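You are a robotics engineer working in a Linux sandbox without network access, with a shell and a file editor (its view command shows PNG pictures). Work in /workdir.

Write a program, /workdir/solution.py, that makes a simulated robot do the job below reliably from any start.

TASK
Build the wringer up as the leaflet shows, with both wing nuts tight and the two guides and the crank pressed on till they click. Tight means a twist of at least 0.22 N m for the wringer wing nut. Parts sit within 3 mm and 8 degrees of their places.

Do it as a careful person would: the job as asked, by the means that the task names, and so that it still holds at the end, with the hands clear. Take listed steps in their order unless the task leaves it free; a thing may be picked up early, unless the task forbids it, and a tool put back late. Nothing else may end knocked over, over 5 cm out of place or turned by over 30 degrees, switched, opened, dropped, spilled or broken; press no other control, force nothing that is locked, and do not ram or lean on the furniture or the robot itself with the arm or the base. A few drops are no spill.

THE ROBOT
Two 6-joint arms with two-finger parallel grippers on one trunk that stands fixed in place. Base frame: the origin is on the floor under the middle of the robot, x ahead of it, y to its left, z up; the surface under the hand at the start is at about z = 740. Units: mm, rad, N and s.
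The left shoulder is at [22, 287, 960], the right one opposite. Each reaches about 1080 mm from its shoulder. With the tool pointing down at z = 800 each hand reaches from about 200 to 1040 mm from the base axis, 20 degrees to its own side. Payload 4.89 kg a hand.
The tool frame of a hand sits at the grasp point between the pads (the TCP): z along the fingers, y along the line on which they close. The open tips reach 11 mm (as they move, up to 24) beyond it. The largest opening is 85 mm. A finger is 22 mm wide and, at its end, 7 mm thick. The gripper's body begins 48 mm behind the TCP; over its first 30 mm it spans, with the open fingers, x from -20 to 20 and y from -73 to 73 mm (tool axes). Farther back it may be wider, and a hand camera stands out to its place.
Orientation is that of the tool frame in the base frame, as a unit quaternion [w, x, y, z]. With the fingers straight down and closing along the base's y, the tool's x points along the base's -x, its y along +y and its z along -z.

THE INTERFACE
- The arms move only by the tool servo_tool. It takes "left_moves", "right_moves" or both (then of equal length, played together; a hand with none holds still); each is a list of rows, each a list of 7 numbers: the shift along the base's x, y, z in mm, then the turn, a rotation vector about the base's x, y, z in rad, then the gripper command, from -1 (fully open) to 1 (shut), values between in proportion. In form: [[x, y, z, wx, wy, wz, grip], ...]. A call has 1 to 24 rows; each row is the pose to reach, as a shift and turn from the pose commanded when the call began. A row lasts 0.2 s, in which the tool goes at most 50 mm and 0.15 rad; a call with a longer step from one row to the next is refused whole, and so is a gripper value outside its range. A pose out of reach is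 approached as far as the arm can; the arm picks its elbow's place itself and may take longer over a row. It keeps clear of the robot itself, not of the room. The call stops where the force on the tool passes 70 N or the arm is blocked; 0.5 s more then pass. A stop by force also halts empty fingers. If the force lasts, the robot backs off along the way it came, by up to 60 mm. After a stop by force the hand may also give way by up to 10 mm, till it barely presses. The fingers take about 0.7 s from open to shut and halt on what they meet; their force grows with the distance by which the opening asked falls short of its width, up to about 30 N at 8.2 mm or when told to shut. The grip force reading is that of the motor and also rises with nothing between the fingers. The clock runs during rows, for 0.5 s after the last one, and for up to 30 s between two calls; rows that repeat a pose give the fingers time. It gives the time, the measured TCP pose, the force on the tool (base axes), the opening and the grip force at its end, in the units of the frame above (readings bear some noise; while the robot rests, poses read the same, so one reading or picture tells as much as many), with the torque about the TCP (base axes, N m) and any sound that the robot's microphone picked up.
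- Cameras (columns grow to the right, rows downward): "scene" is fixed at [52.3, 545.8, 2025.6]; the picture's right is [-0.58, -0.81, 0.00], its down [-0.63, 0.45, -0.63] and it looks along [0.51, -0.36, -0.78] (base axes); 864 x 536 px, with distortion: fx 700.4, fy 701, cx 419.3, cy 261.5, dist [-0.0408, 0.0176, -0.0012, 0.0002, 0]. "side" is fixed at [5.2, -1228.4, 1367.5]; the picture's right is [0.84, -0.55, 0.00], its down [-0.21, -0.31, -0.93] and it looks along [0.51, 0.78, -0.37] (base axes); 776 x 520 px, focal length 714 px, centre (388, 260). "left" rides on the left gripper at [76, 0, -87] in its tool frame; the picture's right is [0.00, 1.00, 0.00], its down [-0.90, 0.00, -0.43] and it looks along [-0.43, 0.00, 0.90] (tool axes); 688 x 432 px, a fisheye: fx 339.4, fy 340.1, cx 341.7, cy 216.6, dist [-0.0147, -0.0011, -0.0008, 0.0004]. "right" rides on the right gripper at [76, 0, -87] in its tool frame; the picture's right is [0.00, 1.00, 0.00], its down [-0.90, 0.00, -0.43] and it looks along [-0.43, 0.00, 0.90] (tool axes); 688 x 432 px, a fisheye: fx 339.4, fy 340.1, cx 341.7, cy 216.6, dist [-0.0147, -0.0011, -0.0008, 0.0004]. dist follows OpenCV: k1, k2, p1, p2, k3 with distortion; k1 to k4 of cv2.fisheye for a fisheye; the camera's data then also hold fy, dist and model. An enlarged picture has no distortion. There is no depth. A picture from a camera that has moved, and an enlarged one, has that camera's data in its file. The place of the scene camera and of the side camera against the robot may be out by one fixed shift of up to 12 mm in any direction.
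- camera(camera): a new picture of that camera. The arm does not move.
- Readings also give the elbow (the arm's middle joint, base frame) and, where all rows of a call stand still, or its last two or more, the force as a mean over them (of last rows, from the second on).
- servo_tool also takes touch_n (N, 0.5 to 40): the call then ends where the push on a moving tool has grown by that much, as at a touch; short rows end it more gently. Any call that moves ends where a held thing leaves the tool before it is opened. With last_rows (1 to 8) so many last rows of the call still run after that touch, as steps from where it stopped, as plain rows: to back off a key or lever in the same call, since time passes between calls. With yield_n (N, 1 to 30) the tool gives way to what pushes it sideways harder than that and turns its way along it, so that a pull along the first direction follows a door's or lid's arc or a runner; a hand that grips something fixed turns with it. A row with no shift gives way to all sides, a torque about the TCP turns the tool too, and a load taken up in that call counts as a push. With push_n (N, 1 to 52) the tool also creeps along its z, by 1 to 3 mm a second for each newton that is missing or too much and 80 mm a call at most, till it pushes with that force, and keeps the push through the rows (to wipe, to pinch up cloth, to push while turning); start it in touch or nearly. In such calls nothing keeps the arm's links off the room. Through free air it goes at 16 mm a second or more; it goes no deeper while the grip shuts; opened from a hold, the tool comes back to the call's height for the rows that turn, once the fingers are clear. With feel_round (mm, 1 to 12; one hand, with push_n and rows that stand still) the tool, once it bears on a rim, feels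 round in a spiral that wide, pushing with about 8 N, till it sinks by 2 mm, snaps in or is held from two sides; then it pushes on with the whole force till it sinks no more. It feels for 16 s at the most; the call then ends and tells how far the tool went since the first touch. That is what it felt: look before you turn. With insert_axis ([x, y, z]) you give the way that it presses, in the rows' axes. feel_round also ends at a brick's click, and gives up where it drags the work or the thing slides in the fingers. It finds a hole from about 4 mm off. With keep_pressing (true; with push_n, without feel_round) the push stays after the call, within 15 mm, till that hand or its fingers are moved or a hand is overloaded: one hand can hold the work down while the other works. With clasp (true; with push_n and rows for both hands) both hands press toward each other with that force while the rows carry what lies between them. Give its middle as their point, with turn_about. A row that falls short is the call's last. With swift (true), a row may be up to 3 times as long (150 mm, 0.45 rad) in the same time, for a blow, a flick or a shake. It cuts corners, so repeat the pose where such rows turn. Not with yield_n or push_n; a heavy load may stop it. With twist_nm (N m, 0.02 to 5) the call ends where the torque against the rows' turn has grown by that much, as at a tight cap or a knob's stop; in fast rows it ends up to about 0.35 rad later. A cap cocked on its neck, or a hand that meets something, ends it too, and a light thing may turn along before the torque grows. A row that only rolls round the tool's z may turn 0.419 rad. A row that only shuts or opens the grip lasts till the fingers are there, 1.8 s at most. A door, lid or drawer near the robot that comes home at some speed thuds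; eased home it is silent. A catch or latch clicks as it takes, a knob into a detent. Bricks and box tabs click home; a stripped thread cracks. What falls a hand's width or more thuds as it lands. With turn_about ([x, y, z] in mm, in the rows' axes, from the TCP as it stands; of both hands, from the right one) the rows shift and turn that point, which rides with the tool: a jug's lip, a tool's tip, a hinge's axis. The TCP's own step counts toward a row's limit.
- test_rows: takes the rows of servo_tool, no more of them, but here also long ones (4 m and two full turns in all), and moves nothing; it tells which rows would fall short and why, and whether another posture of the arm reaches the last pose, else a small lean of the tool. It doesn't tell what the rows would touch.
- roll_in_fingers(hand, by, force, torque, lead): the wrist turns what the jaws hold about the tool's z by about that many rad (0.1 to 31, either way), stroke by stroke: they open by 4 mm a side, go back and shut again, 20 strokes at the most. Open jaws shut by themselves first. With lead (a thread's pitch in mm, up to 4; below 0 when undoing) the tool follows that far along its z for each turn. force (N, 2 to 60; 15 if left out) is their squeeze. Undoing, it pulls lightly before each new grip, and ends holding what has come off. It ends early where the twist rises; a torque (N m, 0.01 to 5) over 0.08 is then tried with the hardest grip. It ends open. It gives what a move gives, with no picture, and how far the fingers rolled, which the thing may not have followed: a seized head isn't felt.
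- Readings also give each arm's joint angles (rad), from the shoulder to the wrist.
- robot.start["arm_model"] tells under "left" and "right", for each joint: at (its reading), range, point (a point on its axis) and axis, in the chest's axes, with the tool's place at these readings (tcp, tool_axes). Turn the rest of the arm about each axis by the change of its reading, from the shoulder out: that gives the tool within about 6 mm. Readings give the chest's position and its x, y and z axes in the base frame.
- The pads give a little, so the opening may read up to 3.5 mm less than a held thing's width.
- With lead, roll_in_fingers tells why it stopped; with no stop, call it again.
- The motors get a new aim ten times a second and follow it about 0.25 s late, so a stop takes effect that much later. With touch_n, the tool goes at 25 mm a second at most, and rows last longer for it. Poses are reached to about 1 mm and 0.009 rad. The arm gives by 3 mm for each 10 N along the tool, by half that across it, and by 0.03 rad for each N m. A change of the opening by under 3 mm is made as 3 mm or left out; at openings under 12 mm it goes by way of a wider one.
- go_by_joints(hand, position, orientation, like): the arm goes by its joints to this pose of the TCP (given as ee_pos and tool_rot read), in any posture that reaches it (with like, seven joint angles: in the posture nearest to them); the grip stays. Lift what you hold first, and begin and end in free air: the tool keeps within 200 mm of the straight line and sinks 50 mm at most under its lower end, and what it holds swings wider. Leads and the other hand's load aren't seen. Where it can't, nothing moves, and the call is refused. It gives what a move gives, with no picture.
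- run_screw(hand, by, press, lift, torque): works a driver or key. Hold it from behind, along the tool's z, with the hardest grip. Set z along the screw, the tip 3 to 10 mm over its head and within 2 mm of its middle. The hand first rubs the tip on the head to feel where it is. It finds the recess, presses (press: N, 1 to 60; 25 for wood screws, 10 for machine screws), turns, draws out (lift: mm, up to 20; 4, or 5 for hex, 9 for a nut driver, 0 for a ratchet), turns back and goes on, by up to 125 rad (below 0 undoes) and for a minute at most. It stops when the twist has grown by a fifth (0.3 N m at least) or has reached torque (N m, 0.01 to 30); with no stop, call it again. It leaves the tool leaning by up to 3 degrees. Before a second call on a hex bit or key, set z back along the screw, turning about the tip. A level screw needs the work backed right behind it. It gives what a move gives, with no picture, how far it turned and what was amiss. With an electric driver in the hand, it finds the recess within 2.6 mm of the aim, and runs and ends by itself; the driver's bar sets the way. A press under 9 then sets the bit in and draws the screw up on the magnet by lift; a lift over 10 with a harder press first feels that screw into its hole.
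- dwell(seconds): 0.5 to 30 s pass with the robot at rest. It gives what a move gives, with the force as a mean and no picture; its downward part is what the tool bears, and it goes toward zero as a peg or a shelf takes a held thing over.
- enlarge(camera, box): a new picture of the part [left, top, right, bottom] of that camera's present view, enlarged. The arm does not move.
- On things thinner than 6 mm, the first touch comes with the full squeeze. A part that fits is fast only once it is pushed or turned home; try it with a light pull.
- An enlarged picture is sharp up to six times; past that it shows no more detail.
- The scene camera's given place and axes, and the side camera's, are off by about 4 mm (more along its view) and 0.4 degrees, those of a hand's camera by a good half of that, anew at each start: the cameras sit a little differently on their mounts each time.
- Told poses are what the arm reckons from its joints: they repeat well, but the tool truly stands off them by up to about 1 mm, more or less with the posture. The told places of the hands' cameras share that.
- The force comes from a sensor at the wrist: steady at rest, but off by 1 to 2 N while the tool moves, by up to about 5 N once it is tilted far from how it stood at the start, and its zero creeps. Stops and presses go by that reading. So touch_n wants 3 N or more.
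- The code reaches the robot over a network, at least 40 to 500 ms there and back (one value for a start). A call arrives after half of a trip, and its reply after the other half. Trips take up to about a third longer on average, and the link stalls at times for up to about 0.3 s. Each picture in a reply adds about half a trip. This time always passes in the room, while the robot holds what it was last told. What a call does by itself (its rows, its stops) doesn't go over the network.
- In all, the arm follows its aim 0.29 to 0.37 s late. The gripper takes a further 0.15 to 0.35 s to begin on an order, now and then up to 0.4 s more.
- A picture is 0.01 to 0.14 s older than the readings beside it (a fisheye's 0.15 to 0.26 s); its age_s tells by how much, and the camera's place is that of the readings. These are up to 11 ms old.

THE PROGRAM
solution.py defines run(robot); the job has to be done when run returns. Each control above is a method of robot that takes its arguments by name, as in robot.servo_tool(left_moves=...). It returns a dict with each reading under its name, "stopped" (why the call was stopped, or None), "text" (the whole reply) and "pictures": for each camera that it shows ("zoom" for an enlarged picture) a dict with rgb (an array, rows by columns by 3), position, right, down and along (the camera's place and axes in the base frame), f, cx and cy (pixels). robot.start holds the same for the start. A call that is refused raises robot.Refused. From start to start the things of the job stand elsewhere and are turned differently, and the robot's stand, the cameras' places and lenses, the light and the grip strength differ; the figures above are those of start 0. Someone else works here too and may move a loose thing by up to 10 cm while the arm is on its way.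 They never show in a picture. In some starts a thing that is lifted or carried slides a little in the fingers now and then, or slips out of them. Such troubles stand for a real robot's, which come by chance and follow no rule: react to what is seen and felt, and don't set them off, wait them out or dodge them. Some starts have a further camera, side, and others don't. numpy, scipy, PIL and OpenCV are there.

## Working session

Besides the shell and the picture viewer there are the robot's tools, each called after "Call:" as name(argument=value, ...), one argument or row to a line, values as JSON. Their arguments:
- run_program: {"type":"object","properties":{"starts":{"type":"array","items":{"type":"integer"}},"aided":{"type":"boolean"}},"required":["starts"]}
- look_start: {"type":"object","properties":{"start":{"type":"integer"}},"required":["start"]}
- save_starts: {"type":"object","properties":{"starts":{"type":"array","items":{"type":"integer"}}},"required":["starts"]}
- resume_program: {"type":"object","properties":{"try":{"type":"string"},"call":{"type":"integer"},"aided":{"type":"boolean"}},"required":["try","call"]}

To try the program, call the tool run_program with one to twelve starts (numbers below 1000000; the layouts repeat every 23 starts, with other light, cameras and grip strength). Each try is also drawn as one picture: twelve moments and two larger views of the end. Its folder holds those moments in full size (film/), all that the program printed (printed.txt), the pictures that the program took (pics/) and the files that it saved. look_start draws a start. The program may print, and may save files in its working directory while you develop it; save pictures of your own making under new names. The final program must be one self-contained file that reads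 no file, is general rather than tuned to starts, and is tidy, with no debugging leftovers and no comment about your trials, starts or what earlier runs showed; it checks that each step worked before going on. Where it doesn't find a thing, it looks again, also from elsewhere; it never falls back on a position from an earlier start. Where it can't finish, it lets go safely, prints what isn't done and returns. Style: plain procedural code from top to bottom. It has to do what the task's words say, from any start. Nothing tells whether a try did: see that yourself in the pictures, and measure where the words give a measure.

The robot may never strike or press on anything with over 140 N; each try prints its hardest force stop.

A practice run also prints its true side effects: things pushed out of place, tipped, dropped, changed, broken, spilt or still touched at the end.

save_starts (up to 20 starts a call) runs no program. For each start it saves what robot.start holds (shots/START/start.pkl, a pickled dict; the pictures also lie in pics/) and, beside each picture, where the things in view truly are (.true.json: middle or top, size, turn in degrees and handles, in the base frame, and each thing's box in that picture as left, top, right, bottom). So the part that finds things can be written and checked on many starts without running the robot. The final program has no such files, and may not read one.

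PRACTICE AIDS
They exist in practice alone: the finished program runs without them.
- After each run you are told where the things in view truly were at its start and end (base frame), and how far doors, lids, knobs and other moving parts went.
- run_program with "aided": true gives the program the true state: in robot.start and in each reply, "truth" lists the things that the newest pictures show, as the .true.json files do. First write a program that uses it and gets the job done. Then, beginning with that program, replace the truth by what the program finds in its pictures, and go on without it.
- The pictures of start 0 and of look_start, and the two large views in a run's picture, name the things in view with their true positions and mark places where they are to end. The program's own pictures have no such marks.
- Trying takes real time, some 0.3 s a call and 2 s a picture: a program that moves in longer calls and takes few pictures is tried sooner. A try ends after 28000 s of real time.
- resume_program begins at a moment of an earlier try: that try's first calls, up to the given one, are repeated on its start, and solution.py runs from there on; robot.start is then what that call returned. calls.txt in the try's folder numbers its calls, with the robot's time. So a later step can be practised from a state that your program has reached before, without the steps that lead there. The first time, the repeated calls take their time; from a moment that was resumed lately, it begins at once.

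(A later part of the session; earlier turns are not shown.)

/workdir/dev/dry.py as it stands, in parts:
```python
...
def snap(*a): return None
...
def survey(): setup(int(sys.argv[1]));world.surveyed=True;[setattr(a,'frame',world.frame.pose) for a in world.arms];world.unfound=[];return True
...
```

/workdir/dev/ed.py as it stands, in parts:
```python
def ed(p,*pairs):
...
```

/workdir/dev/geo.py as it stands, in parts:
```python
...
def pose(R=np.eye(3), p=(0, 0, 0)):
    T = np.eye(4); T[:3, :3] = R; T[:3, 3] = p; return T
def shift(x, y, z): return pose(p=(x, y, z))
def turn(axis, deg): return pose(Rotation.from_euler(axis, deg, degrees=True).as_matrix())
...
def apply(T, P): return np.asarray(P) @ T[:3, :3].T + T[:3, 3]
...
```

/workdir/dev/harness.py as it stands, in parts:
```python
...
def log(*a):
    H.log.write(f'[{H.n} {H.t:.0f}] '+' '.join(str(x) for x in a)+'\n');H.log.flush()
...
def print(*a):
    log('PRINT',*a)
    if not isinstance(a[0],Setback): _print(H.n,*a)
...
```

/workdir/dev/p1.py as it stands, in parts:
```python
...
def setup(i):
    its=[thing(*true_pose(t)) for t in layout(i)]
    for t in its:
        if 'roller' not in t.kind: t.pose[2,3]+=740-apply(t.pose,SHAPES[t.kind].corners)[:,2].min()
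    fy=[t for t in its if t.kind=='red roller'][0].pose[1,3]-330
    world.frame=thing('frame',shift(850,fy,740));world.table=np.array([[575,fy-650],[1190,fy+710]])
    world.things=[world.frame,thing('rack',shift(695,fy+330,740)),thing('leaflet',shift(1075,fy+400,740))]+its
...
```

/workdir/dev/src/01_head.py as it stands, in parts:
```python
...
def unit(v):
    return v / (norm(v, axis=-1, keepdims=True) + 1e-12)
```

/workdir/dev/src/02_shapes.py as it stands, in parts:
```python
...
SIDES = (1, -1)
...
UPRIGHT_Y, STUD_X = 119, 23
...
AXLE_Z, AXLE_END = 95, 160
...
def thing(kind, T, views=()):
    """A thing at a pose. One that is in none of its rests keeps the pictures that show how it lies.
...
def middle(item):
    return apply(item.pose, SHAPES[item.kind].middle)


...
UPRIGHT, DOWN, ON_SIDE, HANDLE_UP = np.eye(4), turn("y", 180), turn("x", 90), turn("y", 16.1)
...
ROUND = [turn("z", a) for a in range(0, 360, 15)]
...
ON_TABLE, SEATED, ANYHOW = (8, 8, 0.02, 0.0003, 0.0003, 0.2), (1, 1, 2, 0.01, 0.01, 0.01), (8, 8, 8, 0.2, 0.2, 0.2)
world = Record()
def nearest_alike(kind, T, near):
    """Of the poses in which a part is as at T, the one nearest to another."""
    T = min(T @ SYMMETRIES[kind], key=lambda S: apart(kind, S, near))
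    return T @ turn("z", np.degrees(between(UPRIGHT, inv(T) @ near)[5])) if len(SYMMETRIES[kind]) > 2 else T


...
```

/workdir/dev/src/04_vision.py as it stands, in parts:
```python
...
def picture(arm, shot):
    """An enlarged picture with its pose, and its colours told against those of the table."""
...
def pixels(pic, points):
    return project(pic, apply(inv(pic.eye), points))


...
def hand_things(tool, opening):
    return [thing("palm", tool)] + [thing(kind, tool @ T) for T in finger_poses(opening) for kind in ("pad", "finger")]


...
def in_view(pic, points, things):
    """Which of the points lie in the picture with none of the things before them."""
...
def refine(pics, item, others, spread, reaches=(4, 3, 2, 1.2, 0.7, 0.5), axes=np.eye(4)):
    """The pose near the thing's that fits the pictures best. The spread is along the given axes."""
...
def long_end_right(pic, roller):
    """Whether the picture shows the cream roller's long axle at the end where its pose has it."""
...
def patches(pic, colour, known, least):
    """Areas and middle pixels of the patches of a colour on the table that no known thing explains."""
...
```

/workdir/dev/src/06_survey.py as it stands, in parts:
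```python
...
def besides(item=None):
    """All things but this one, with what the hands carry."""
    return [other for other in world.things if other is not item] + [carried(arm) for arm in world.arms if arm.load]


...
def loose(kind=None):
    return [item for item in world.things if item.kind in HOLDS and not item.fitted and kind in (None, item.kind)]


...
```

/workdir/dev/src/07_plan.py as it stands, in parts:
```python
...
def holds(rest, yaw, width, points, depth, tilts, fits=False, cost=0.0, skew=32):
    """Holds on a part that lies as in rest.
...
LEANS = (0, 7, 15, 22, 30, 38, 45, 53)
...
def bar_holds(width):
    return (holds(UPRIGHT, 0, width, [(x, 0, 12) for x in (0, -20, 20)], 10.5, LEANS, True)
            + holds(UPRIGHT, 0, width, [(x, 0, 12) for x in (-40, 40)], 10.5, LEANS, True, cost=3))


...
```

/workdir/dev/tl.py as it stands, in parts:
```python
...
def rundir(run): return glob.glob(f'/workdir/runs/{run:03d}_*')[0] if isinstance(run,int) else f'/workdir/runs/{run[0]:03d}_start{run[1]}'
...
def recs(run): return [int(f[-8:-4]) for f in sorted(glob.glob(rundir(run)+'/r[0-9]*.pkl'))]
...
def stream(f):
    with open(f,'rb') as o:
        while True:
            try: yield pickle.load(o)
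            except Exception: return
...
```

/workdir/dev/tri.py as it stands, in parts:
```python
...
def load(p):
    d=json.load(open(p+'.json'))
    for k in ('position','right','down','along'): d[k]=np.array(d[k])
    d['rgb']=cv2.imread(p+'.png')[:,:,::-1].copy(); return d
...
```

```bash
cd /workdir; grep -h "load yoke" runs/043_start*/log.txt | grep -o "F \[[^]]*\]" | head -8; grep -h "load trough" runs/043_start*/log.txt | grep -o "F \[[^]]*\]" | head -3;  grep -h "AFTER \['trough" runs/04*/log.txt | grep -o "'trough'\], \[[^)]*)" | cut -c11- | tr '\n' ' '; cat dev/src/03_reach.py
```

```text
F [-0.7 -1.1 -0.8]
F [-0.8  0.9 -3.8]
F [-0.5  0.7 -2.9]
F [ 0.1  0.9 -0.1]
F [-1.   0.9 -0.1]
F [ 0.4  1.3 -0.6]
F [ 0.3 -0.2 -0.6]
F [-0.8  0.1 -0.4]
F [ 0.3 -1.  -0.6]
F [-1.  -0.1 -0.7]
F [ 0.3  0.5 -1.5]
 [694, -37, 758], 49, 13)  [702, -101, 759], 148, 4)  [713, 27, 759], 15, 4)  [689, 40, 758], -20, 4)  [698, -39, 758], 49, 4)  [836, -103, 770], 90, 0)  [670, -78, 752], -83, 0)  [675, 49, 752], -92, 0)  [676, 49, 752], -90, 0) # ---------------------------------------------------------------- reach and room

UPPER_ARM, FOREARM, WRIST_ASIDE, WRIST_AHEAD, TOOL_LENGTH = 425, 392, 134, 100, 242
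STRETCH, FOREARM_RADIUS, WRIST_RADIUS = 813, 64, 42
OVER_ALL = 270


def posture(arm, T):
    """Heading, the wrist's distance and height, and the tool's pitch, sway and roll, for one pose or many."""
    x, y, z, p = np.moveaxis(T[..., :3, :], (-1, -2), (0, 1))
    wx, wy, wz = ((p - TOOL_LENGTH * z).T - arm.base).T
    heading = np.arctan2(wy, wx) + arm.side * np.arcsin(WRIST_ASIDE / np.hypot(wx, wy).clip(WRIST_ASIDE))
    c, s = np.cos(heading), np.sin(heading)
    pitch = np.arctan2(c * z[0] + s * z[1], -z[2])
    sway = np.arcsin((c * z[1] - s * z[0]).clip(-1, 1))
    roll = np.arctan2(s * x[0] - c * x[1], c * y[1] - s * y[0])
    out, up = c * wx + s * wy - WRIST_AHEAD * np.cos(pitch), wz - WRIST_AHEAD * np.sin(pitch)
    return np.stack([np.degrees(heading), out, up, *np.degrees([pitch, sway, roll])], axis=-1)


def tool_at(arm, q):
    heading, out, up, pitch, sway, roll = q
    return (shift(*arm.base) @ turn("z", heading) @ shift(out, -arm.side * WRIST_ASIDE, up) @ turn("y", -pitch)
            @ shift(WRIST_AHEAD) @ turn("x", sway) @ shift(z=-TOOL_LENGTH) @ turn("z", roll) @ DOWN)


def strain(arm, T):
    """How awkward tool poses are for the arm; infinite where it can't take them."""
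    _, out, up, pitch, sway, roll = np.moveaxis(posture(arm, T), -1, 0)
    spare = STRETCH - np.hypot(out, up)
    possible = (spare > -0.01) & (out > 220) & (abs(pitch - 8) < 62) & (abs(sway) < 56) & (abs(roll) < 168)
    cost = (1 - spare / 15).clip(0) + ((abs(roll) - 150) / 20).clip(0) + (sway / 90) ** 2 + (roll / 400) ** 2
    return np.where(possible, cost, np.inf)


def rod(a, b, radius):
    """A row of balls (x, y, z, radius) from a to b."""
    a, b = np.array([(*a, radius), (*b, radius)])
    count = int(norm(b - a) / min(max(0.8 * radius, 4), 20)) + 1
    return a + (b - a) * np.arange(count + 1)[:, None] / count


@lru_cache(maxsize=None)
def hand_balls(opening):
    w, end = opening / 2, tip(opening)
    swing = np.radians(33) - np.arcsin((w - 5.7) / 57.5)
    inner, outer = (w + 7.5, end - 44.5), (w + 25.5, end - 51)
    knuckle = (30.6 + 31.7 * np.cos(swing), -83.6 + 31.7 * np.sin(swing))
    links = [((10.5,), (w + 0.5, end - 0.5), (w + 7, end - 0.5), 0.5),
             ((2.4, 7.3), (w + 3.75, end - 3.75), (w + 3.75, end - 36), 3.75),
             ((3,), (w + 5.5, end - 12), (w + 9, end - 36), 5),
             ((7.5,), inner, outer, 6.5), ((4.5, 13.5), inner, (13.2, -77.5), 6.5),
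             ((7,), outer, knuckle, 7), ((6,), knuckle, (30.6, -83.6), 8),
             ((3, 8.5), (1, -50.5), (40, -50.5), 2.5), ((5,), (2, -58), (36, -58), 6),
             ((9,), (4, -73), (26, -77), 10), ((16,), (6, -94), (22, -94), 16)]
    quarter = np.vstack([rod((x, *a), (x, *b), radius) for xs, a, b, radius in links for x in xs])
    return np.vstack([quarter * (i, j, 1, 1) for i in SIDES for j in SIDES] + [
        rod((0, 0, -118), (0, 0, -TOOL_LENGTH - 32), 42), rod((78, 0, -102), (78, 0, -112), 20),
        rod((40, 0, -120), (70, 0, -120), 15)] + [rod((x, -20, z), (x, 20, z), 7) for x in (-37, -48) for z in (-85, -98, -111)])


def placed_balls(T, balls):
    return np.hstack([apply(T, balls[:, :3]), balls[:, 3:]])


def arm_balls(arm, T, opening, load=None):
    """Balls that fill the forearm, the wrist, the hand and its load."""
    heading, out, up, pitch, _, _ = posture(arm, T)
    span = np.hypot(out, up)
    rise = np.arctan2(up, out) + np.arccos(min(1, (span ** 2 + UPPER_ARM ** 2 - FOREARM ** 2) / (2 * span * UPPER_ARM)))
    bend = np.array([out, -arm.side * WRIST_ASIDE, up])
    ahead = turn("y", -pitch)[:3, 0]
    elbow = (UPPER_ARM * np.cos(rise), -5 * arm.side, UPPER_ARM * np.sin(rise))
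    links = np.vstack([rod(elbow, (out + 8, -5 * arm.side, up), FOREARM_RADIUS), rod((out, 0, up), bend, WRIST_RADIUS),
                       rod(bend - 25 * ahead, bend + WRIST_AHEAD * ahead, WRIST_RADIUS)])
    balls = [placed_balls(shift(*arm.base) @ turn("z", heading), links), placed_balls(T, hand_balls(round(opening)))]
    return np.vstack(balls + ([placed_balls(T @ load.grip, SHAPES[load.kind].balls)] if load else []))


def box_distance(points, lo, hi):
    distance = np.sqrt(((points - points.clip(lo[:, None], hi[:, None])) ** 2).sum(0))
    return np.where(distance > 0, distance, -np.inf)


def gaps(balls, things, enough=30):
    """The room between each ball and the nearest of the things."""
    room = np.full(len(balls), float(enough))
    low, high = (balls[:, :3] - balls[:, 3:]).min(0), (balls[:, :3] + balls[:, 3:]).max(0)
    for item in things:
        form, centre = SHAPES[item.kind], middle(item)
        if norm(centre - centre.clip(low, high)) > form.radius + enough:
            continue
        points = item.pose[:3, :3].T @ (balls[:, :3] - item.pose[:3, 3]).T
        near = np.flatnonzero(box_distance(points, *form.extent) - balls[:, 3] < room)
        points, radii = points[:, near], balls[near, 3]
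        for planes, bounds in zip(form.planes, form.bounds) if len(near) else ():
            rough = box_distance(points, *bounds) - radii
            i = np.flatnonzero(rough < room[near])
            if len(i):
                exact = (planes[:, :3] @ points[:, i] + planes[:, 3:]).max(0) - radii[i]
                room[near[i]] = np.minimum(room[near[i]], np.maximum(rough[i], exact))
    return room


def gap(item, things, enough=30):
    """The room between a thing and the nearest of these things."""
    pairs = [(item, things)] + [(other, [item]) for other in things]
    return min(gaps(placed_balls(one.pose, SHAPES[one.kind].balls), rest, enough).min() for one, rest in pairs)


def level_of(arm, T, load=None):
    """How high hand and load are over the table."""
    balls = arm_balls(arm, T, 20, load)
    return (balls[:, 2] - balls[:, 3]).min() - world.table_z


def raised(arm, T, level, load=None):
    """T lifted till hand and load are at that level, and drawn in as far as reach and wall ask."""
    balls, q = arm_balls(arm, T, 20, load), posture(arm, T)
    q[2] += max(0, world.table_z + level - (balls[:, 2] - balls[:, 3]).min())
    q[1] -= max(0, (balls[:, 0] + balls[:, 3]).max() - world.table[1, 0])
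    q[1] = min(q[1], np.sqrt(STRETCH ** 2 - q[2] ** 2))
    return tool_at(arm, q)


def way_up(arm, T, level, load=None):
    """Poses from T up to that level."""
    q, top = posture(arm, T), posture(arm, raised(arm, T, level, load))
    way = [np.r_[q[0], min(q[1], np.sqrt(STRETCH ** 2 - up ** 2)), up, q[3:]] for up in np.arange(q[2] + 20, top[2] - 5, 20)]
    return [T] + [tool_at(arm, step) for step in way + [top]]


def way_off(arm, T, level, load=None):
    """The way up from a part. Where the hand leans sideways, it begins along the fingers."""
    slant = across(np.array([0, 0, 1]), T[:3, 1])
    slant = slant[:2] / slant[2] if slant[2] > 0.45 else np.zeros(2)
    return [shift(*slant * min(40, S[2, 3] - T[2, 3])) @ S for S in way_up(arm, T, level, load)]


def room_along(arm, way, opening, things, load=None):
    return gaps(np.vstack([arm_balls(arm, T, opening, load) for T in way]), things).min()
```

```bash
cd /workdir/dev; cat ed.py; cat > /tmp/edit1.py <<'EOF'
from ed import ed
ed('04', ('def long_end_right(', 'def patches('), '''def strip(centre, along, aside):
    return centre + np.linspace(-1, 1, 11)[:, None, None] * along + np.linspace(-1, 1, 17)[:, None] * aside


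# For parts that look much the same when turned over: that turn, and strips across the axle, peg, slot or holes that tell.
MARKS = {
    "cream roller": (DOWN, [apply(T, strip((0, 0, AXLE_END - 13), (0, 0, 8), (8, 0, 0))) for T in ROUND]),
    "pressure block": (shift(z=29.4) @ DOWN, [apply(T, strip((0, 0, 36), (0, 0, 3), (7.5, 0, 0))) for T in ROUND]),
    "axle block": (shift(z=57) @ DOWN, [strip((0, 0, 57.2), (10, 0, 0), (0, 12, 0))]),
    "yoke": (shift(z=12) @ DOWN, [strip((s * UPRIGHT_Y, s * STUD_X, z), (2, 0, 0), (0, 7, 0)) for s in SIDES for z in (-0.2, 12.2)]),
}


def mark_seen(pic, kind, T):
    """Over 0 if the picture shows the mark of a part that lies at T, under 0 if that place is plain."""
    def facing(points):
        sight = unit(pic.eye[:3, 3] - points[5, 8])
        square = abs(unit(np.cross(points[0, 0] - points[1, 0], points[0, 0] - points[0, 1])) @ sight)
        return square * in_view(pic, points[:, [0, -1]].reshape(-1, 3), hiding).all()

    hiding = hand_things(pic.tool, pic.opening) + [world.frame, thing(kind, T)]
    points = max((apply(T, points) for points in MARKS[kind][1]), key=facing)
    bands = np.median(cv2.remap(pic.tint, pixels(pic, points).astype(np.float32), None, cv2.INTER_LINEAR), axis=0)
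    return norm(np.diff(bands, axis=0), axis=1).sum() - 1 if facing(points) > 0.5 else 0


def right_way_round(pics, kind, T):
    """The pose T, or the one turned over if the pictures speak for that."""
    over = T @ MARKS[kind][0] if kind in MARKS else T
    return over if kind in MARKS and sum(mark_seen(pic, kind, over) - mark_seen(pic, kind, T) for pic in pics) > 0 else T


''')
EOF
python3 /tmp/edit1.py 2>&1 || (cp /tmp/edit1.py ./_p.py; python3 _p.py); grep -n "def patches" src/04_vision.py
cat > t27.py <<'EOF'
# mark votes on recorded pictures: (own pose, turned over)
from tl import *
import re
K=sys.argv[1]
for s in range(200,212):
    d=rundir((43,s));L=open(d+'/log.txt').read();ms={int(m[1]) for m in re.finditer(r'\[(\d+) \d+\] measure '+K,L)}
    st=[int(m[1]) for m in re.finditer(r'\[(\d+) \d+\] STUDY '+K,L)]
    out=[]
    vars(world).update(pickle.load(open(d+'/state0.pkl','rb')))
    for n,shot,arm,its in stream(d+'/recs.pkl'):
        if n not in ms and not any(a<n<a+9 for a in st): continue
        world.things=its;world.frame=its[0];shot['rgb']=cv2.imdecode(shot['rgb'],1);pic=picture(arm,shot)
        if not loose(K): continue
        it=min(loose(K),key=lambda t:norm(pixels(pic,middle(t))-pic.size/2))
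        T,ag=refine([pic],it,besides(it),ON_TABLE,(6,4,3,2,1.2,.7,.5))
        if ag<.5: continue
        a,b=mark_seen(pic,K,T),mark_seen(pic,K,T@MARKS[K][0])
        if (a or b) and not (len(sys.argv)>2 and a>.5 and b<=0): out.append(f"{n}{'sm'[n in ms]} {a:.1f}/{b:.1f}")
    print(s,' | '.join(out))
EOF
python3 t27.py yoke; python3 t27.py 'pressure block'
```

```text
def ed(p,*pairs):
    p=p if '/' in p else __import__('glob').glob(f'/workdir/dev/src/{p}*')[0];s=open(p).read()
    for a,b in zip(pairs[::2],pairs[1::2]):
        if isinstance(a,tuple):
            i=s.index(a[0]);j=s.index(a[1],i+1) if a[1] else len(s);s=s[:i]+b+s[j:]
        else:
            assert a in s,a; s=s.replace(a,b)
    open(p,'w').write(s)
Traceback (most recent call last):
  File "/tmp/edit1.py", line 1, in <module>
    from ed import ed
ModuleNotFoundError: No module named 'ed'
413:def patches(pic, colour, known, least):
200 349m 2.5/-1.0 | 412s 3.5/-0.9 | 414s 2.5/-0.9 | 416s 2.9/-0.9 | 423m 2.6/-0.8
201 511m 2.6/-0.8 | 530s -0.9/2.3 | 532s -0.9/1.7 | 534s -0.9/3.3 | 546m -0.9/2.3 | 564s -0.9/3.0 | 566s -0.9/3.4 | 568s -0.9/2.6 | 574m -0.9/3.6 | 588m -0.9/1.9 | 591m -1.0/2.0 | 722m -0.9/1.9 | 725m -0.9/2.0 | 1006m -0.9/1.9
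202 576m 3.4/-0.8
203 804m 2.9/-0.9
204 
205 516m 3.0/-0.8
206 557m 3.1/-0.9
207 216m 2.5/-0.8 | 526s -0.8/0.0 | 598s -0.8/0.0 | 617s -0.9/2.5 | 619s -0.9/1.7 | 621s -0.9/3.5 | 626m -0.9/2.5 | 909m -0.8/2.5
208 402m 1.6/-0.9
209 418m 2.6/-0.9 | 528s 2.9/-0.9 | 530s 1.8/-0.9 | 540m 3.2/-0.8
210 606m 2.4/-0.9 | 608m 1.6/-0.9
211 859m 2.9/-0.9 | 873s 2.9/-0.9 | 875s 2.1/-0.9 | 877s 2.3/-0.9 | 882m 2.7/-0.9 | 897s 2.3/-1.0 | 899s 3.1/-1.0 | 901s 2.6/-0.9 | 906m 1.9/-0.9 | 921s 2.2/-1.0 | 923s 3.4/-1.0 | 925s 3.0/-0.9 | 930m 1.8/-0.9 | 944m 1.9/-0.9 | 947m 1.6/-0.9
200 
201 303m 1.3/0.0 | 316s 0.4/0.0 | 320s 1.2/0.0 | 327m 1.5/0.0 | 353m 2.3/0.0
202 309m 2.2/0.0 | 322s 0.0/1.0 | 326s 0.0/1.7 | 333m 0.0/2.1 | 347s 0.0/-0.7 | 349s 0.0/-0.8 | 351s 0.0/-0.7 | 359m 1.9/0.0 | 361m 2.0/0.0 | 384m 1.9/0.0 | 405m 2.0/0.0 | 407m 2.9/0.0 | 419s 0.7/0.0 | 423s 1.4/0.0 | 428m 1.3/0.0 | 430m 2.5/0.0
203 
204 
205 320m 2.6/0.0 | 340m 2.0/0.0 | 353s 0.4/0.0 | 357s 1.3/0.0 | 363m 0.7/0.0 | 365m 1.9/0.0 | 378s 0.6/0.0 | 382s 1.4/0.0 | 390m 1.5/0.0
206 421m 0.1/0.0 | 423m 1.5/0.0 | 443m 2.2/0.0
207 
208 260m 1.4/0.0 | 275s 1.1/0.0 | 279s 1.5/0.0 | 286m 1.6/0.0 | 307m 0.6/0.0 | 309m 1.1/0.0
209 278s 0.9/0.0 | 282s 1.9/0.0
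210 294m 2.1/0.0 | 306s 1.0/0.0 | 310s 2.1/0.0 | 317m 2.0/0.0 | 331s 0.0/-0.4 | 333s 2.2/0.0 | 335s 2.6/0.0 | 345m 1.0/0.0 | 365m 2.1/-0.8 | 367m 2.3/0.0 | 379m 1.2/-0.8 | 388m 1.5/0.0 | 390m 3.4/0.0 | 402s 1.2/-0.9 | 404s 0.0/-0.9 | 420s 0.0/-0.9 | 422s 0.0/-1.0 | 430m 0.0/-0.9 | 432m 0.0/-0.9 | 445m 1.2/-0.8 | 449m 1.3/0.0 | 451m 2.7/0.0 | 463s 1.0/0.0 | 467s 2.4/0.0 | 474m 2.2/0.0
211 482s 1.1/-0.7 | 484s 1.2/0.0 | 486s 1.4/0.0 | 543m 1.8/0.0 | 564m 1.0/0.0 | 566m 2.5/0.0 | 580s -0.8/0.0 | 582s -0.9/0.0 | 584s 0.0/2.0 | 590m 1.3/0.0 | 592m 2.0/0.0 | 605s 0.0/-0.9 | 607s 0.0/-0.8 | 609s 2.3/-1.0 | 614m 0.0/-0.9 | 616m 2.2/0.0 | 628m 1.4/0.0 | 632m 1.7/0.0 | 634m 3.2/0.0
```

```bash
cd /workdir/dev; cat > _p.py <<'EOF'
from ed import ed
ed('02', '''    "yoke": [(UPRIGHT, 180, 0)],''', '''    "yoke": [(UPRIGHT, 180, 0), (ON_SIDE, 360, 0.055), (turn("x", 180), 180, 0.08)],''')
ed('07', '''    "yoke": bar_holds(30),''', '''    "yoke": (bar_holds(30)
             + holds(UPRIGHT, 90, 23.7, [(UPRIGHT_Y, s * 25.5, 12) for s in SIDES], 10.5, LEANS[5:], cost=1, skew=0)
             + holds(turn("x", 180), 90, 23.7, [(UPRIGHT_Y, s * 25.5, 0) for s in SIDES], 10.5, LEANS[5:], cost=1, skew=0)),''')
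ed('06', '''    T = found.pose if kind != "cream roller" or long_end_right(pic, found) else found.pose @ DOWN
    item.pose, item.views = nearest_alike(kind, T, item.pose), found.views''',
'''    item.pose, item.views = nearest_alike(kind, right_way_round([pic], kind, found.pose), item.pose), found.views''',
'''                if item.kind == "cream roller" and not long_end_right(snap(arm, item, 35), item):
                    item.pose = item.pose @ DOWN''','''                if item.kind == "cream roller":
                    item.pose = right_way_round([snap(arm, item, 35)], item.kind, item.pose)''',
'''        found.trust = 0.3
''','''        found.pose, found.trust = right_way_round(pics, found.kind, found.pose), 0.3
''')
EOF
python3 _p.py; grep -n long_end_right *.py src/* | cut -c1-100; python3 t27.py 'cream roller' | cut -c1-260; python3 t27.py 'axle block' x | cut -c1-300; cat dry.py | head -70
```

```text
_p.py:6:ed('06', '''    T = found.pose if kind != "cream roller" or long_end_right(pic, found) else 
_p.py:9:'''                if item.kind == "cream roller" and not long_end_right(snap(arm, item, 35)
200 547s 1.0/-0.4 | 549s 0.8/-1.0 | 551s 0.9/-1.0
201 254m 0.0/-0.9
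202 266m 1.3/0.0
203 325m 0.0/-0.9 | 340s 1.1/-0.9 | 342s 0.7/-0.9 | 344s 0.7/-0.7 | 349m 0.0/-0.9 | 370m 0.0/-0.9 | 373m 0.0/-0.8 | 394m 0.0/-0.8 | 398m 0.8/0.0 | 428s 1.6/-1.0 | 430s 0.0/-1.0 | 438m 0.0/-0.9 | 443s 1.8/-0.9 | 445s 0.0/-0.9 | 447s 1.1/0.0 | 452m 1.6/0.0 | 477
204 198m 0.0/-1.0 | 215s 1.4/-0.6 | 218s 1.1/-0.9 | 220s 0.9/-0.9 | 228m 0.0/-1.0
205 277m 0.0/-0.9
206 351m 0.0/-0.9
207 
208 188m 0.0/-1.0
209 249m 1.4/0.0 | 271s 0.9/0.3 | 288m 0.8/-0.9 | 303s 0.8/1.2 | 305s 0.8/-0.6 | 307s 1.1/-0.9 | 313m 0.8/-0.6
210 252m 0.0/-0.9
211 432m 1.1/0.0
200 250s 0.0/0.0 | 271s -0.7/0.0 | 275s 0.0/0.4 | 322s -0.1/0.0 | 332s -0.1/0.0 | 342s -0.1/0.0 | 387s -0.1/0.0
201 165m 0.0/1.4 | 208s 0.0/-0.7
202 
203 263m -0.6/0.0 | 271m -0.7/0.0 | 286m -0.7/0.0 | 288m -0.6/0.0
204 
205 228s 0.0/-0.5
206 221s -0.6/0.0 | 225s 0.0/0.5
207 
208 
209 180s 0.0/-0.6 | 203s 0.0/-0.4
210 186s 0.0/-0.8
211 324m 0.4/0.0 | 356s 0.0/-0.7 | 380s 0.0/-0.6
# kinematic dry run with mocked vision: dry.py LAYOUT [fault rate]
import sys
exec(open('tl.py').read());exec(open('p1.py').read().split("if __name__")[0].replace('from tl import *',''))
rng=np.random.default_rng(int(sys.argv[3]) if len(sys.argv)>3 else 0);P=float(sys.argv[2]) if len(sys.argv)>2 else 0
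fault=lambda:rng.random()<P
M=Record(width=0,gone=[],n=0,pressing=0)
class Fake:
    class Refused(Exception): pass
    start=pickle.load(open('/workdir/shots/0/start.pkl','rb'))
    def reply(s,text='',stopped=None):
        r=dict(text=text,stopped=stopped);M.n+=1
        for a in world.arms:
            q=Rotation.from_matrix(a.tool[:3,:3]).as_quat();r|={a.name+'_ee_pos':a.tool[:3,3],a.name+'_tool_rot':np.roll(q,1),a.name+'_opening':a.opening,a.name+'_ft_force':[0,0,0],a.name+'_ft_torque':[0,0,0]}
        return r
    def servo_tool(s,left_moves=None,right_moves=None,**k):
        arm=world.arms[left_moves is None];rows=np.array(left_moves or right_moves);d=np.diff(np.vstack([np.zeros(7),rows]),axis=0)
        assert len(rows)<=24 and norm(d[:,:3],axis=1).max()<50,rows
        arm.tool=nudged(arm.tool,rows[-1,:6]);arm.opening=max(42.5*(1-rows[-1,6]),M.width if arm.opening>2 else 0)
        if 42.5*(1-rows[-1,6])>M.width and len(rows)==1 and not rows[0,:3].any(): M.width=0;arm.opening=42.5*(1-rows[-1,6])
        if np.hypot(*posture(arm,arm.tool)[1:3])>817: print('  OVERREACH',posture(arm,arm.tool))
        if arm.load and rng.random()<P/10: arm.opening=M.width=0;M.gone.append(thing(arm.load.kind,shift(z=-2.5)@arm.load.source))
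        f=sys._getframe(3).f_code.co_name
        return s.reply('heard: snap' if f=='press' and len(rows)==1 and not fault() else '')
    def roll_in_fingers(s,**k): return s.reply('fingers rolled: 36.0\nstopped: torque asked for','the twist at the wrist rose to the torque asked for')|{'fingers rolled':36}
def snap(*a): return None
def look_around(*a): world.things+=M.gone;M.gone=[]
def locate(pics,kind,c,r,guesses=()): return (.9,thing(kind,guesses[0])) if guesses else (0,None)
def colour_match(*a): return 1,1
def look_alikes(k): return [k]
def measure(arm,it):
    if fault(): raise unclear(it,'gone')
def measure_load(arm):
    if fault(): raise Setback('bad load')
def sight_frame(arm): return UPRIGHT
def take_over(arm,item,step): forget(item);arm.load=Record(kind=item.kind,grip=inv(step.hold.tool),hold=step.hold,shut=arm.opening,source=shift(z=2.5)@item.pose@step.grasp@inv(step.hold.tool))
_pick,_shove,_thread=pick,shove,start_thread
def pick(it,s):
    print('ROUGH'*s.rough+'pick',it.kind,round(s.cost,1),s.last,end='');global come_down;c=come_down
    def come_down(*a): c(*a);M.width=s.hold.width
    try: _pick(it,s)
    finally: come_down=c
def shove(it,s): print('shove',it.kind);_shove(it,s);M.gone.append(thing(it.kind,shift(*s.stroke)@it.pose))
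_rake=rake
def rake(arm,it,goal,stroke): print('rake',it.kind,middle(it).round(),stroke.round());_rake(arm,it,goal,stroke);M.gone.append(thing(it.kind,shift(*stroke)@it.pose))
def start_thread(arm,job,goal): bring(arm,[backed(job,goal,2)]);return True
def survey(): setup(int(sys.argv[1]));world.surveyed=True;[setattr(a,'frame',world.frame.pose) for a in world.arms];world.unfound=[];return True
def in_seat(arm,job): return bool(job.part) and not fault()
_press=press
def press(job): return _press(job) or not fault()
_route=route
def route(arm,goal):
    t0=time.time();w=_route(arm,goal);M.cpu=getattr(M,'cpu',0)+time.time()-t0
    if arm.load:
        P=np.array([[*(T@arm.load.grip)[:2,3],apply(T@arm.load.grip,SHAPES[arm.load.kind].corners)[:,2].min()-740] for T in [arm.tool]+w]);d=norm(np.diff(P,axis=0),axis=1);hi=P[1:,2]>110
        M.__dict__.setdefault('paths',[]).append((arm.load.kind,P,[thing(t.kind,t.pose) for t in world.things]))
        print('     from',P[0,:2].round(),'to',P[-1,:2].round(),'high mm',round(d[hi].sum()),round(d[(P[1:,2]+P[:-1,2])>380].sum()),'of',round(d.sum()),'min x high',P[1:,0][hi].min(initial=9999).round(),'top',P[:,2].max().round(),'rows',len(w),'room',round(room_along(arm,[nudged(A,between(A,B)*s) for A,B in zip(w[1:],w[2:]) for s in (0,.25,.5,.75)] or w,arm.opening,world.things,arm.load),1))
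    return w
if 'run' in globals(): run(Fake())
else:
    begin(Fake());survey();world.jobs=list_jobs()
    for job in world.jobs: assert do(job)
print(M.n,'calls',M.cpu)

if os.environ.get('DRAW'):
    ims=[];fy=world.frame.pose[1,3]
    cols={GREEN:(0,140,0),WOOD:(60,150,220),BROWN:(30,50,110),BLACK:(0,0,0),BRASS:(0,180,200),STEEL:(150,150,150),RED:(0,0,220),CREAM:(170,210,220),SHINY:(150,150,150)}
    px=lambda P:np.c_[(fy+560-P[:,1])/3,(1150-P[:,0])/3]
    for kind,P,its in M.paths:
        im=np.full((192,390,3),255,np.uint8)
        for it in its:
```

```bash
cd /workdir/dev; cat > _p.py <<'EOF'
from ed import ed
ed('/workdir/dev/dry.py', "def survey(): setup(int(sys.argv[1]));", "def right_way_round(pics,k,T): return T\ndef survey(): setup(int(sys.argv[1]));[setattr(t,'pose',t.pose@MARKS[t.kind][0]) for t in world.things if t.kind in os.environ.get('FLIP','').split(',')];")
EOF
python3 _p.py; for l in 0 3 7 12; do (FLIP="yoke,axle block" timeout 550 python3 dry.py $l > /tmp/dry$l.txt 2>&1 &) ; done; sleep 150; for l in 0 3 7 12; do echo "== $l"; grep -E "yoke|axle|calls|Error|not done" /tmp/dry$l.txt | cut -c1-150; done; nproc
```

```text
== 0
ROUGHpick axle block 3.6 False     from [ 623. -443.] to [ 825. -420.] high mm 0 0 of 284 min x high 9999.0 top 83.0 rows 14 room 28.3
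ROUGHpick axle block 3.6 False     from [ 825. -420.] to [ 825. -420.] high mm 0 0 of 0 min x high 9999.0 top 20.0 rows 4 room 30.0
ROUGHpick axle block 3.6 False     from [ 825. -420.] to [ 825. -420.] high mm 0 0 of 0 min x high 9999.0 top 20.0 rows 4 room 30.0
ROUGHpick axle block 3.7 False     from [ 825. -420.] to [ 825. -420.] high mm 0 0 of 0 min x high 9999.0 top 20.0 rows 4 room 30.0
ROUGHpick axle block 3.7 False     from [ 825. -420.] to [ 825. -420.] high mm 0 0 of 0 min x high 9999.0 top 20.0 rows 4 room 30.0
ROUGHpick axle block 3.8 False     from [ 825. -420.] to [ 825. -420.] high mm 0 0 of 0 min x high 9999.0 top 20.0 rows 4 room 30.0
ROUGHpick axle block 3.8 False     from [ 825. -420.] to [ 825. -420.] high mm 0 0 of 0 min x high 9999.0 top 20.0 rows 4 room 30.0
ROUGHpick axle block 3.8 False     from [ 825. -420.] to [ 825. -420.] high mm 0 0 of 0 min x high 9999.0 top 20.0 rows 4 room 30.0
ROUGHpick axle block 3.8 False     from [ 825. -420.] to [ 825. -420.] high mm 0 0 of 0 min x high 9999.0 top 20.0 rows 4 room 30.0
ROUGHpick axle block 3.8 False     from [ 825. -420.] to [ 825. -420.] high mm 0 0 of 0 min x high 9999.0 top 20.0 rows 4 room 30.0
ROUGHpick axle block 3.8 False     from [ 825. -420.] to [ 825. -420.] high mm 0 0 of 0 min x high 9999.0 top 20.0 rows 4 room 30.0
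ROUGHpick axle block 3.8 False     from [ 825. -420.] to [ 825. -420.] high mm 0 0 of 0 min x high 9999.0 top 20.0 rows 4 room 30.0
ROUGHpick axle block 3.8 False     from [ 825. -420.] to [ 825. -420.] high mm 0 0 of 0 min x high 9999.0 top 20.0 rows 4 room 30.0
ROUGHpick axle block 4.3 False     from [ 825. -420.] to [ 825. -420.] high mm 0 0 of 0 min x high 9999.0 top 20.0 rows 4 room 30.0
ROUGHpick axle block 4.3 False     from [ 825. -420.] to [ 825. -420.] high mm 0 0 of 0 min x high 9999.0 top 20.0 rows 4 room 30.0
ROUGHpick axle block 4.3 False     from [ 825. -420.] to [ 825. -420.] high mm 0 0 of 0 min x high 9999.0 top 20.0 rows 4 room 30.0
ROUGHpick axle block 4.3 False     from [ 825. -420.] to [ 825. -420.] high mm 0 0 of 0 min x high 9999.0 top 20.0 rows 4 room 30.0
ROUGHpick axle block 4.4 False     from [ 825. -420.] to [ 825. -420.] high mm 0 0 of 0 min x high 9999.0 top 20.0 rows 4 room 30.0
ROUGHpick axle block 4.4 False     from [ 825. -420.] to [ 825. -420.] high mm 0 0 of 0 min x high 9999.0 top 20.0 rows 4 room 30.0
ROUGHpick axle block 4.4 False     from [ 825. -420.] to [ 825. -420.] high mm 0 0 of 0 min x high 9999.0 top 20.0 rows 4 room 30.0
ROUGHpick axle block 4.4 False     from [ 825. -420.] to [ 825. -420.] high mm 0 0 of 0 min x high 9999.0 top 20.0 rows 4 room 30.0
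ROUGHpick axle block 5.0 False     from [ 825. -420.] to [ 825. -420.] high mm 0 0 of 0 min x high 9999.0 top 20.0 rows 4 room 30.0
ROUGHpick axle block 5.0 False     from [ 825. -420.] to [ 825. -420.] high mm 0 0 of 0 min x high 9999.0 top 20.0 rows 4 room 30.0
ROUGHpick axle block 5.1 False     from [ 825. -420.] to [ 825. -420.] high mm 0 0 of 0 min x high 9999.0 top 20.0 rows 4 room 30.0
ROUGHpick axle block 5.1 False     from [ 825. -420.] to [ 825. -420.] high mm 0 0 of 0 min x high 9999.0 top 20.0 rows 4 room 30.0
ROUGHpick axle block 5.1 False     from [ 825. -420.] to [ 825. -420.] high mm 0 0 of 0 min x high 9999.0 top 20.0 rows 4 room 30.0
ROUGHpick axle block 5.1 False     from [ 825. -420.] to [ 825. -420.] high mm 0 0 of 0 min x high 9999.0 top 20.0 rows 4 room 30.0
ROUGHpick axle block 5.1 False     from [ 825. -420.] to [ 825. -420.] high mm 0 0 of 0 min x high 9999.0 top 20.0 rows 4 room 30.0
ROUGHpick axle block 5.1 False     from [ 825. -420.] to [ 825. -420.] high mm 0 0 of 0 min x high 9999.0 top 20.0 rows 4 room 30.0
not done: trough, axle block, axle block, cream roller, red roller, pressure block, pressure block, spring, spring, yoke, wing nut, wing nut, feed boa
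340 calls 6.358802080154419
== 3
ROUGHpick axle block 4.3 False     from [ 825. -326.] to [ 865. -390.] high mm 0 0 of 75 min x high 9999.0 top 20.0 rows 8 room 16.6
ROUGHpick axle block 4.1 False     from [ 865. -390.] to [ 865. -390.] high mm 0 0 of 0 min x high 9999.0 top 20.0 rows 4 room 30.0
ROUGHpick axle block 4.1 False     from [ 865. -390.] to [ 865. -390.] high mm 0 0 of 0 min x high 9999.0 top 20.0 rows 4 room 30.0
ROUGHpick axle block 4.2 False     from [ 865. -390.] to [ 865. -390.] high mm 0 0 of 0 min x high 9999.0 top 20.0 rows 4 room 30.0
ROUGHpick axle block 4.2 False     from [ 865. -390.] to [ 865. -390.] high mm 0 0 of 0 min x high 9999.0 top 20.0 rows 4 room 30.0
ROUGHpick axle block 4.3 False     from [ 865. -390.] to [ 865. -390.] high mm 0 0 of 0 min x high 9999.0 top 20.0 rows 4 room 27.9
ROUGHpick axle block 4.3 False     from [ 865. -390.] to [ 865. -390.] high mm 0 0 of 0 min x high 9999.0 top 20.0 rows 4 room 27.9
ROUGHpick axle block 4.3 False     from [ 865. -390.] to [ 865. -390.] high mm 0 0 of 0 min x high 9999.0 top 20.0 rows 4 room 30.0
ROUGHpick axle block 4.3 False     from [ 865. -390.] to [ 865. -390.] high mm 0 0 of 0 min x high 9999.0 top 20.0 rows 4 room 30.0
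ROUGHpick axle block 4.4 False     from [ 865. -390.] to [ 865. -390.] high mm 0 0 of 0 min x high 9999.0 top 20.0 rows 4 room 30.0
ROUGHpick axle block 4.4 False     from [ 865. -390.] to [ 865. -390.] high mm 0 0 of 0 min x high 9999.0 top 20.0 rows 4 room 30.0
ROUGHpick axle block 4.4 False     from [ 865. -390.] to [ 865. -390.] high mm 0 0 of 0 min x high 9999.0 top 20.0 rows 4 room 29.5
ROUGHpick axle block 4.4 False     from [ 865. -390.] to [ 865. -390.] high mm 0 0 of 0 min x high 9999.0 top 20.0 rows 4 room 29.5
ROUGHpick axle block 4.6 False     from [ 865. -390.] to [ 865. -390.] high mm 0 0 of 0 min x high 9999.0 top 20.0 rows 4 room 30.0
ROUGHpick axle block 4.6 False     from [ 865. -390.] to [ 865. -390.] high mm 0 0 of 0 min x high 9999.0 top 20.0 rows 4 room 30.0
ROUGHpick axle block 4.7 False     from [ 865. -390.] to [ 865. -390.] high mm 0 0 of 0 min x high 9999.0 top 20.0 rows 4 room 16.9
ROUGHpick axle block 4.7 False     from [ 865. -390.] to [ 865. -390.] high mm 0 0 of 0 min x high 9999.0 top 20.0 rows 4 room 16.9
ROUGHpick axle block 4.8 False     from [ 865. -390.] to [ 865. -390.] high mm 0 0 of 0 min x high 9999.0 top 20.0 rows 4 room 16.7
ROUGHpick axle block 4.8 False     from [ 865. -390.] to [ 865. -390.] high mm 0 0 of 0 min x high 9999.0 top 20.0 rows 4 room 16.7
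ROUGHpick axle block 4.8 False     from [ 865. -390.] to [ 865. -390.] high mm 0 0 of 0 min x high 9999.0 top 20.0 rows 4 room 30.0
ROUGHpick axle block 4.8 False     from [ 865. -390.] to [ 865. -390.] high mm 0 0 of 0 min x high 9999.0 top 20.0 rows 4 room 30.0
ROUGHpick axle block 4.8 False     from [ 865. -390.] to [ 865. -390.] high mm 0 0 of 0 min x high 9999.0 top 20.0 rows 4 room 30.0
ROUGHpick axle block 4.8 False     from [ 865. -390.] to [ 865. -390.] high mm 0 0 of 0 min x high 9999.0 top 20.0 rows 4 room 30.0
ROUGHpick axle block 4.8 False     from [ 865. -390.] to [ 865. -390.] high mm 0 0 of 0 min x high 9999.0 top 20.0 rows 4 room 30.0
ROUGHpick axle block 4.8 False     from [ 865. -390.] to [ 865. -390.] high mm 0 0 of 0 min x high 9999.0 top 20.0 rows 4 room 30.0
ROUGHpick axle block 4.9 False     from [ 865. -390.] to [ 865. -390.] high mm 0 0 of 0 min x high 9999.0 top 20.0 rows 4 room 30.0
ROUGHpick axle block 4.9 False     from [ 865. -390.] to [ 865. -390.] high mm 0 0 of 0 min x high 9999.0 top 20.0 rows 4 room 30.0
ROUGHpick axle block 5.6 False     from [ 865. -390.] to [ 865. -390.] high mm 0 0 of 0 min x high 9999.0 top 20.0 rows 4 room 9.9
not done: trough, axle block, axle block, cream roller, red roller, pressure block, pressure block, spring, spring, yoke, wing nut, wing nut, feed boa
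344 calls 7.040757417678833
== 7
shove axle block
pick axle block 24.4 False     from [ 614. -187.] to [ 787. -228.] high mm 0 0 of 179 min x high 9999.0 top 21.0 rows 18 room 22.6
pick axle block 9.5 False     from [ 787. -228.] to [ 765. -210.] high mm 0 0 of 31 min x high 9999.0 top 20.0 rows 18 room 30.0
pick axle block 4.2 True     from [ 765. -210.] to [850. 169.] high mm 307 240 of 676 min x high 724.0 top 257.0 rows 23 room 5.8
shove axle block
pick axle block 20.7 False     from [730.  81.] to [651.  25.] high mm 0 0 of 102 min x high 9999.0 top 21.0 rows 18 room 19.1
pick axle block 8.7 False     from [651.  25.] to [665.  50.] high mm 0 0 of 130 min x high 9999.0 top 70.0 rows 16 room 14.8
pick axle block 3.0 True     from [665.  50.] to [850. -69.] high mm 244 106 of 534 min x high 824.0 top 245.0 rows 21 room 5.8
pick yoke 21.4 False     from [820. 414.] to [863. 505.] high mm 0 0 of 175 min x high 9999.0 top 70.0 rows 22 room 24.0
pick yoke 7.2 False     from [863. 505.] to [865. 510.] high mm 0 0 of 7 min x high 9999.0 top 20.0 rows 16 room 30.0
pick yoke 0.2 True     from [865. 510.] to [850.  50.] high mm 526 362 of 793 min x high 710.0 top 258.0 rows 30 room 14.6
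473 calls 15.105353116989136
== 12
ROUGHpick axle block 4.3 False     from [ 788. -560.] to [ 785. -360.] high mm 0 0 of 239 min x high 9999.0 top 20.0 rows 14 room 30.0
ROUGHpick axle block 4.3 False     from [ 785. -360.] to [ 785. -360.] high mm 0 0 of 0 min x high 9999.0 top 20.0 rows 4 room 30.0
ROUGHpick axle block 4.3 False     from [ 785. -360.] to [ 785. -360.] high mm 0 0 of 0 min x high 9999.0 top 20.0 rows 4 room 30.0
ROUGHpick axle block 4.4 False     from [ 785. -360.] to [ 785. -360.] high mm 0 0 of 0 min x high 9999.0 top 20.0 rows 4 room 30.0
ROUGHpick axle block 4.4 False     from [ 785. -360.] to [ 785. -360.] high mm 0 0 of 0 min x high 9999.0 top 20.0 rows 4 room 30.0
ROUGHpick axle block 4.5 False     from [ 785. -360.] to [ 785. -360.] high mm 0 0 of 0 min x high 9999.0 top 20.0 rows 4 room 30.0
ROUGHpick axle block 4.5 False     from [ 785. -360.] to [ 785. -360.] high mm 0 0 of 0 min x high 9999.0 top 20.0 rows 4 room 30.0
ROUGHpick axle block 4.5 False     from [ 785. -360.] to [ 785. -360.] high mm 0 0 of 0 min x high 9999.0 top 20.0 rows 4 room 30.0
ROUGHpick axle block 4.5 False     from [ 785. -360.] to [ 785. -360.] high mm 0 0 of 0 min x high 9999.0 top 20.0 rows 4 room 30.0
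ROUGHpick axle block 4.5 False     from [ 785. -360.] to [ 785. -360.] high mm 0 0 of 0 min x high 9999.0 top 20.0 rows 4 room 30.0
ROUGHpick axle block 4.5 False     from [ 785. -360.] to [ 785. -360.] high mm 0 0 of 0 min x high 9999.0 top 20.0 rows 4 room 30.0
ROUGHpick axle block 4.5 False     from [ 785. -360.] to [ 785. -360.] high mm 0 0 of 0 min x high 9999.0 top 20.0 rows 4 room 30.0
ROUGHpick axle block 4.5 False     from [ 785. -360.] to [ 785. -360.] high mm 0 0 of 0 min x high 9999.0 top 20.0 rows 4 room 30.0
ROUGHpick axle block 4.5 False     from [ 785. -360.] to [ 785. -360.] high mm 0 0 of 0 min x high 9999.0 top 20.0 rows 4 room 30.0
ROUGHpick axle block 4.5 False     from [ 785. -360.] to [ 785. -360.] high mm 0 0 of 0 min x high 9999.0 top 20.0 rows 4 room 30.0
ROUGHpick axle block 4.7 False     from [ 785. -360.] to [ 785. -360.] high mm 0 0 of 0 min x high 9999.0 top 20.0 rows 4 room 30.0
ROUGHpick axle block 4.7 False     from [ 785. -360.] to [ 785. -360.] high mm 0 0 of 0 min x high 9999.0 top 20.0 rows 4 room 30.0
ROUGHpick axle block 4.7 False     from [ 785. -360.] to [ 785. -360.] high mm 0 0 of 0 min x high 9999.0 top 20.0 rows 4 room 30.0
ROUGHpick axle block 4.7 False     from [ 785. -360.] to [ 785. -360.] high mm 0 0 of 0 min x high 9999.0 top 20.0 rows 4 room 30.0
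ROUGHpick axle block 4.7 False     from [ 785. -360.] to [ 785. -360.] high mm 0 0 of 0 min x high 9999.0 top 20.0 rows 4 room 18.1
ROUGHpick axle block 4.7 False     from [ 785. -360.] to [ 785. -360.] high mm 0 0 of 0 min x high 9999.0 top 20.0 rows 4 room 18.1
ROUGHpick axle block 4.7 False     from [ 785. -360.] to [ 785. -360.] high mm 0 0 of 0 min x high 9999.0 top 20.0 rows 4 room 30.0
ROUGHpick axle block 4.7 False     from [ 785. -360.] to [ 785. -360.] high mm 0 0 of 0 min x high 9999.0 top 20.0 rows 4 room 30.0
ROUGHpick axle block 5.1 False     from [ 785. -360.] to [ 785. -360.] high mm 0 0 of 0 min x high 9999.0 top 20.0 rows 4 room 30.0
ROUGHpick axle block 5.1 False     from [ 785. -360.] to [ 785. -360.] high mm 0 0 of 0 min x high 9999.0 top 20.0 rows 4 room 30.0
ROUGHpick axle block 5.1 False     from [ 785. -360.] to [ 785. -360.] high mm 0 0 of 0 min x high 9999.0 top 20.0 rows 4 room 30.0
ROUGHpick axle block 5.1 False     from [ 785. -360.] to [ 785. -360.] high mm 0 0 of 0 min x high 9999.0 top 20.0 rows 4 room 30.0
ROUGHpick axle block 5.2 False     from [ 785. -360.] to [ 785. -360.] high mm 0 0 of 0 min x high 9999.0 top 20.0 rows 4 room 30.0
ROUGHpick axle block 5.2 False     from [ 785. -360.] to [ 785. -360.] high mm 0 0 of 0 min x high 9999.0 top 20.0 rows 4 room 30.0
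ROUGHpick axle block 5.2 False     from [ 785. -360.] to [ 785. -360.] high mm 0 0 of 0 min x high 9999.0 top 20.0 rows 4 room 30.0
not done: trough, axle block, axle block, cream roller, red roller, pressure block, pressure block, spring, spring, yoke, wing nut, wing nut, feed boa
342 calls 6.005627393722534
2
```

```bash
cd /workdir/dev; cat > _p.py <<'EOF'
from ed import ed
ed('07', '''            + holds(ON_SIDE, 90, 31.4, [(0, 21.3, top - 12)], 24, LEANS[::2], cost=0.5)
''','''            + holds(turn("x", 180), 90, 31.4, [(0, y, 0) for y in (0, -11, 11)], 24, LEANS[4:], cost=1)
            + holds(ON_SIDE, 90, 31.4, [(0, 21.3, top - 12)], 24, LEANS[::2], cost=0.5)
''')
EOF
python3 _p.py; for l in 0 3; do (FLIP="yoke,axle block" timeout 280 python3 dry.py $l > /tmp/dry$l.txt 2>&1 &) ; done; sleep 100; for l in 12 16; do (FLIP="yoke,axle block" timeout 280 python3 dry.py $l > /tmp/dry$l.txt 2>&1 &) ; done; sleep 150; for l in 0 3 12 16; do echo "== $l"; grep -E "yoke|axle|calls|Error|not done" /tmp/dry$l.txt | cut -c1-32 | head -14 | tr '\n' '|'; done
```

```text
== 0
pick axle block 20.2 False     f|pick axle block 8.9 False     fr|pick axle block 4.9 True     fro|pick axle block 18.8 False     f|pick axle block 7.2 False     fr|pick axle block 2.9 True     fro|pick yoke 20.6 False     from [8|pick yoke 7.6 False     from [86|pick yoke 1.4 True     from [865|421 calls 11.898141145706177|== 3
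pick axle block 19.0 False     f|pick axle block 5.4 True     fro|pick axle block 17.1 False     f|pick axle block 7.5 False     fr|pick axle block 2.9 True     fro|pick yoke 22.6 False     from [8|pick yoke 8.5 False     from [76|pick yoke 0.1 True     from [ 66|394 calls 11.352223873138428|== 12
pick axle block 19.3 False     f|pick axle block 5.4 True     fro|pick axle block 18.0 False     f|pick axle block 3.9 True     fro|pick yoke 20.9 False     from [9|pick yoke 8.3 False     from [86|pick yoke 1.4 True     from [865|415 calls 12.497031450271606|== 16
pick axle block 20.6 False     f|pick axle block 8.7 False     fr|pick axle block 3.7 True     fro|pick axle block 18.9 False     f|pick axle block 7.5 False     fr|pick axle block 2.9 True     fro|pick yoke 21.0 False     from [8|pick yoke 8.0 False     from [86|pick yoke 1.9 True     from [865|436 calls 12.571193218231201|
```

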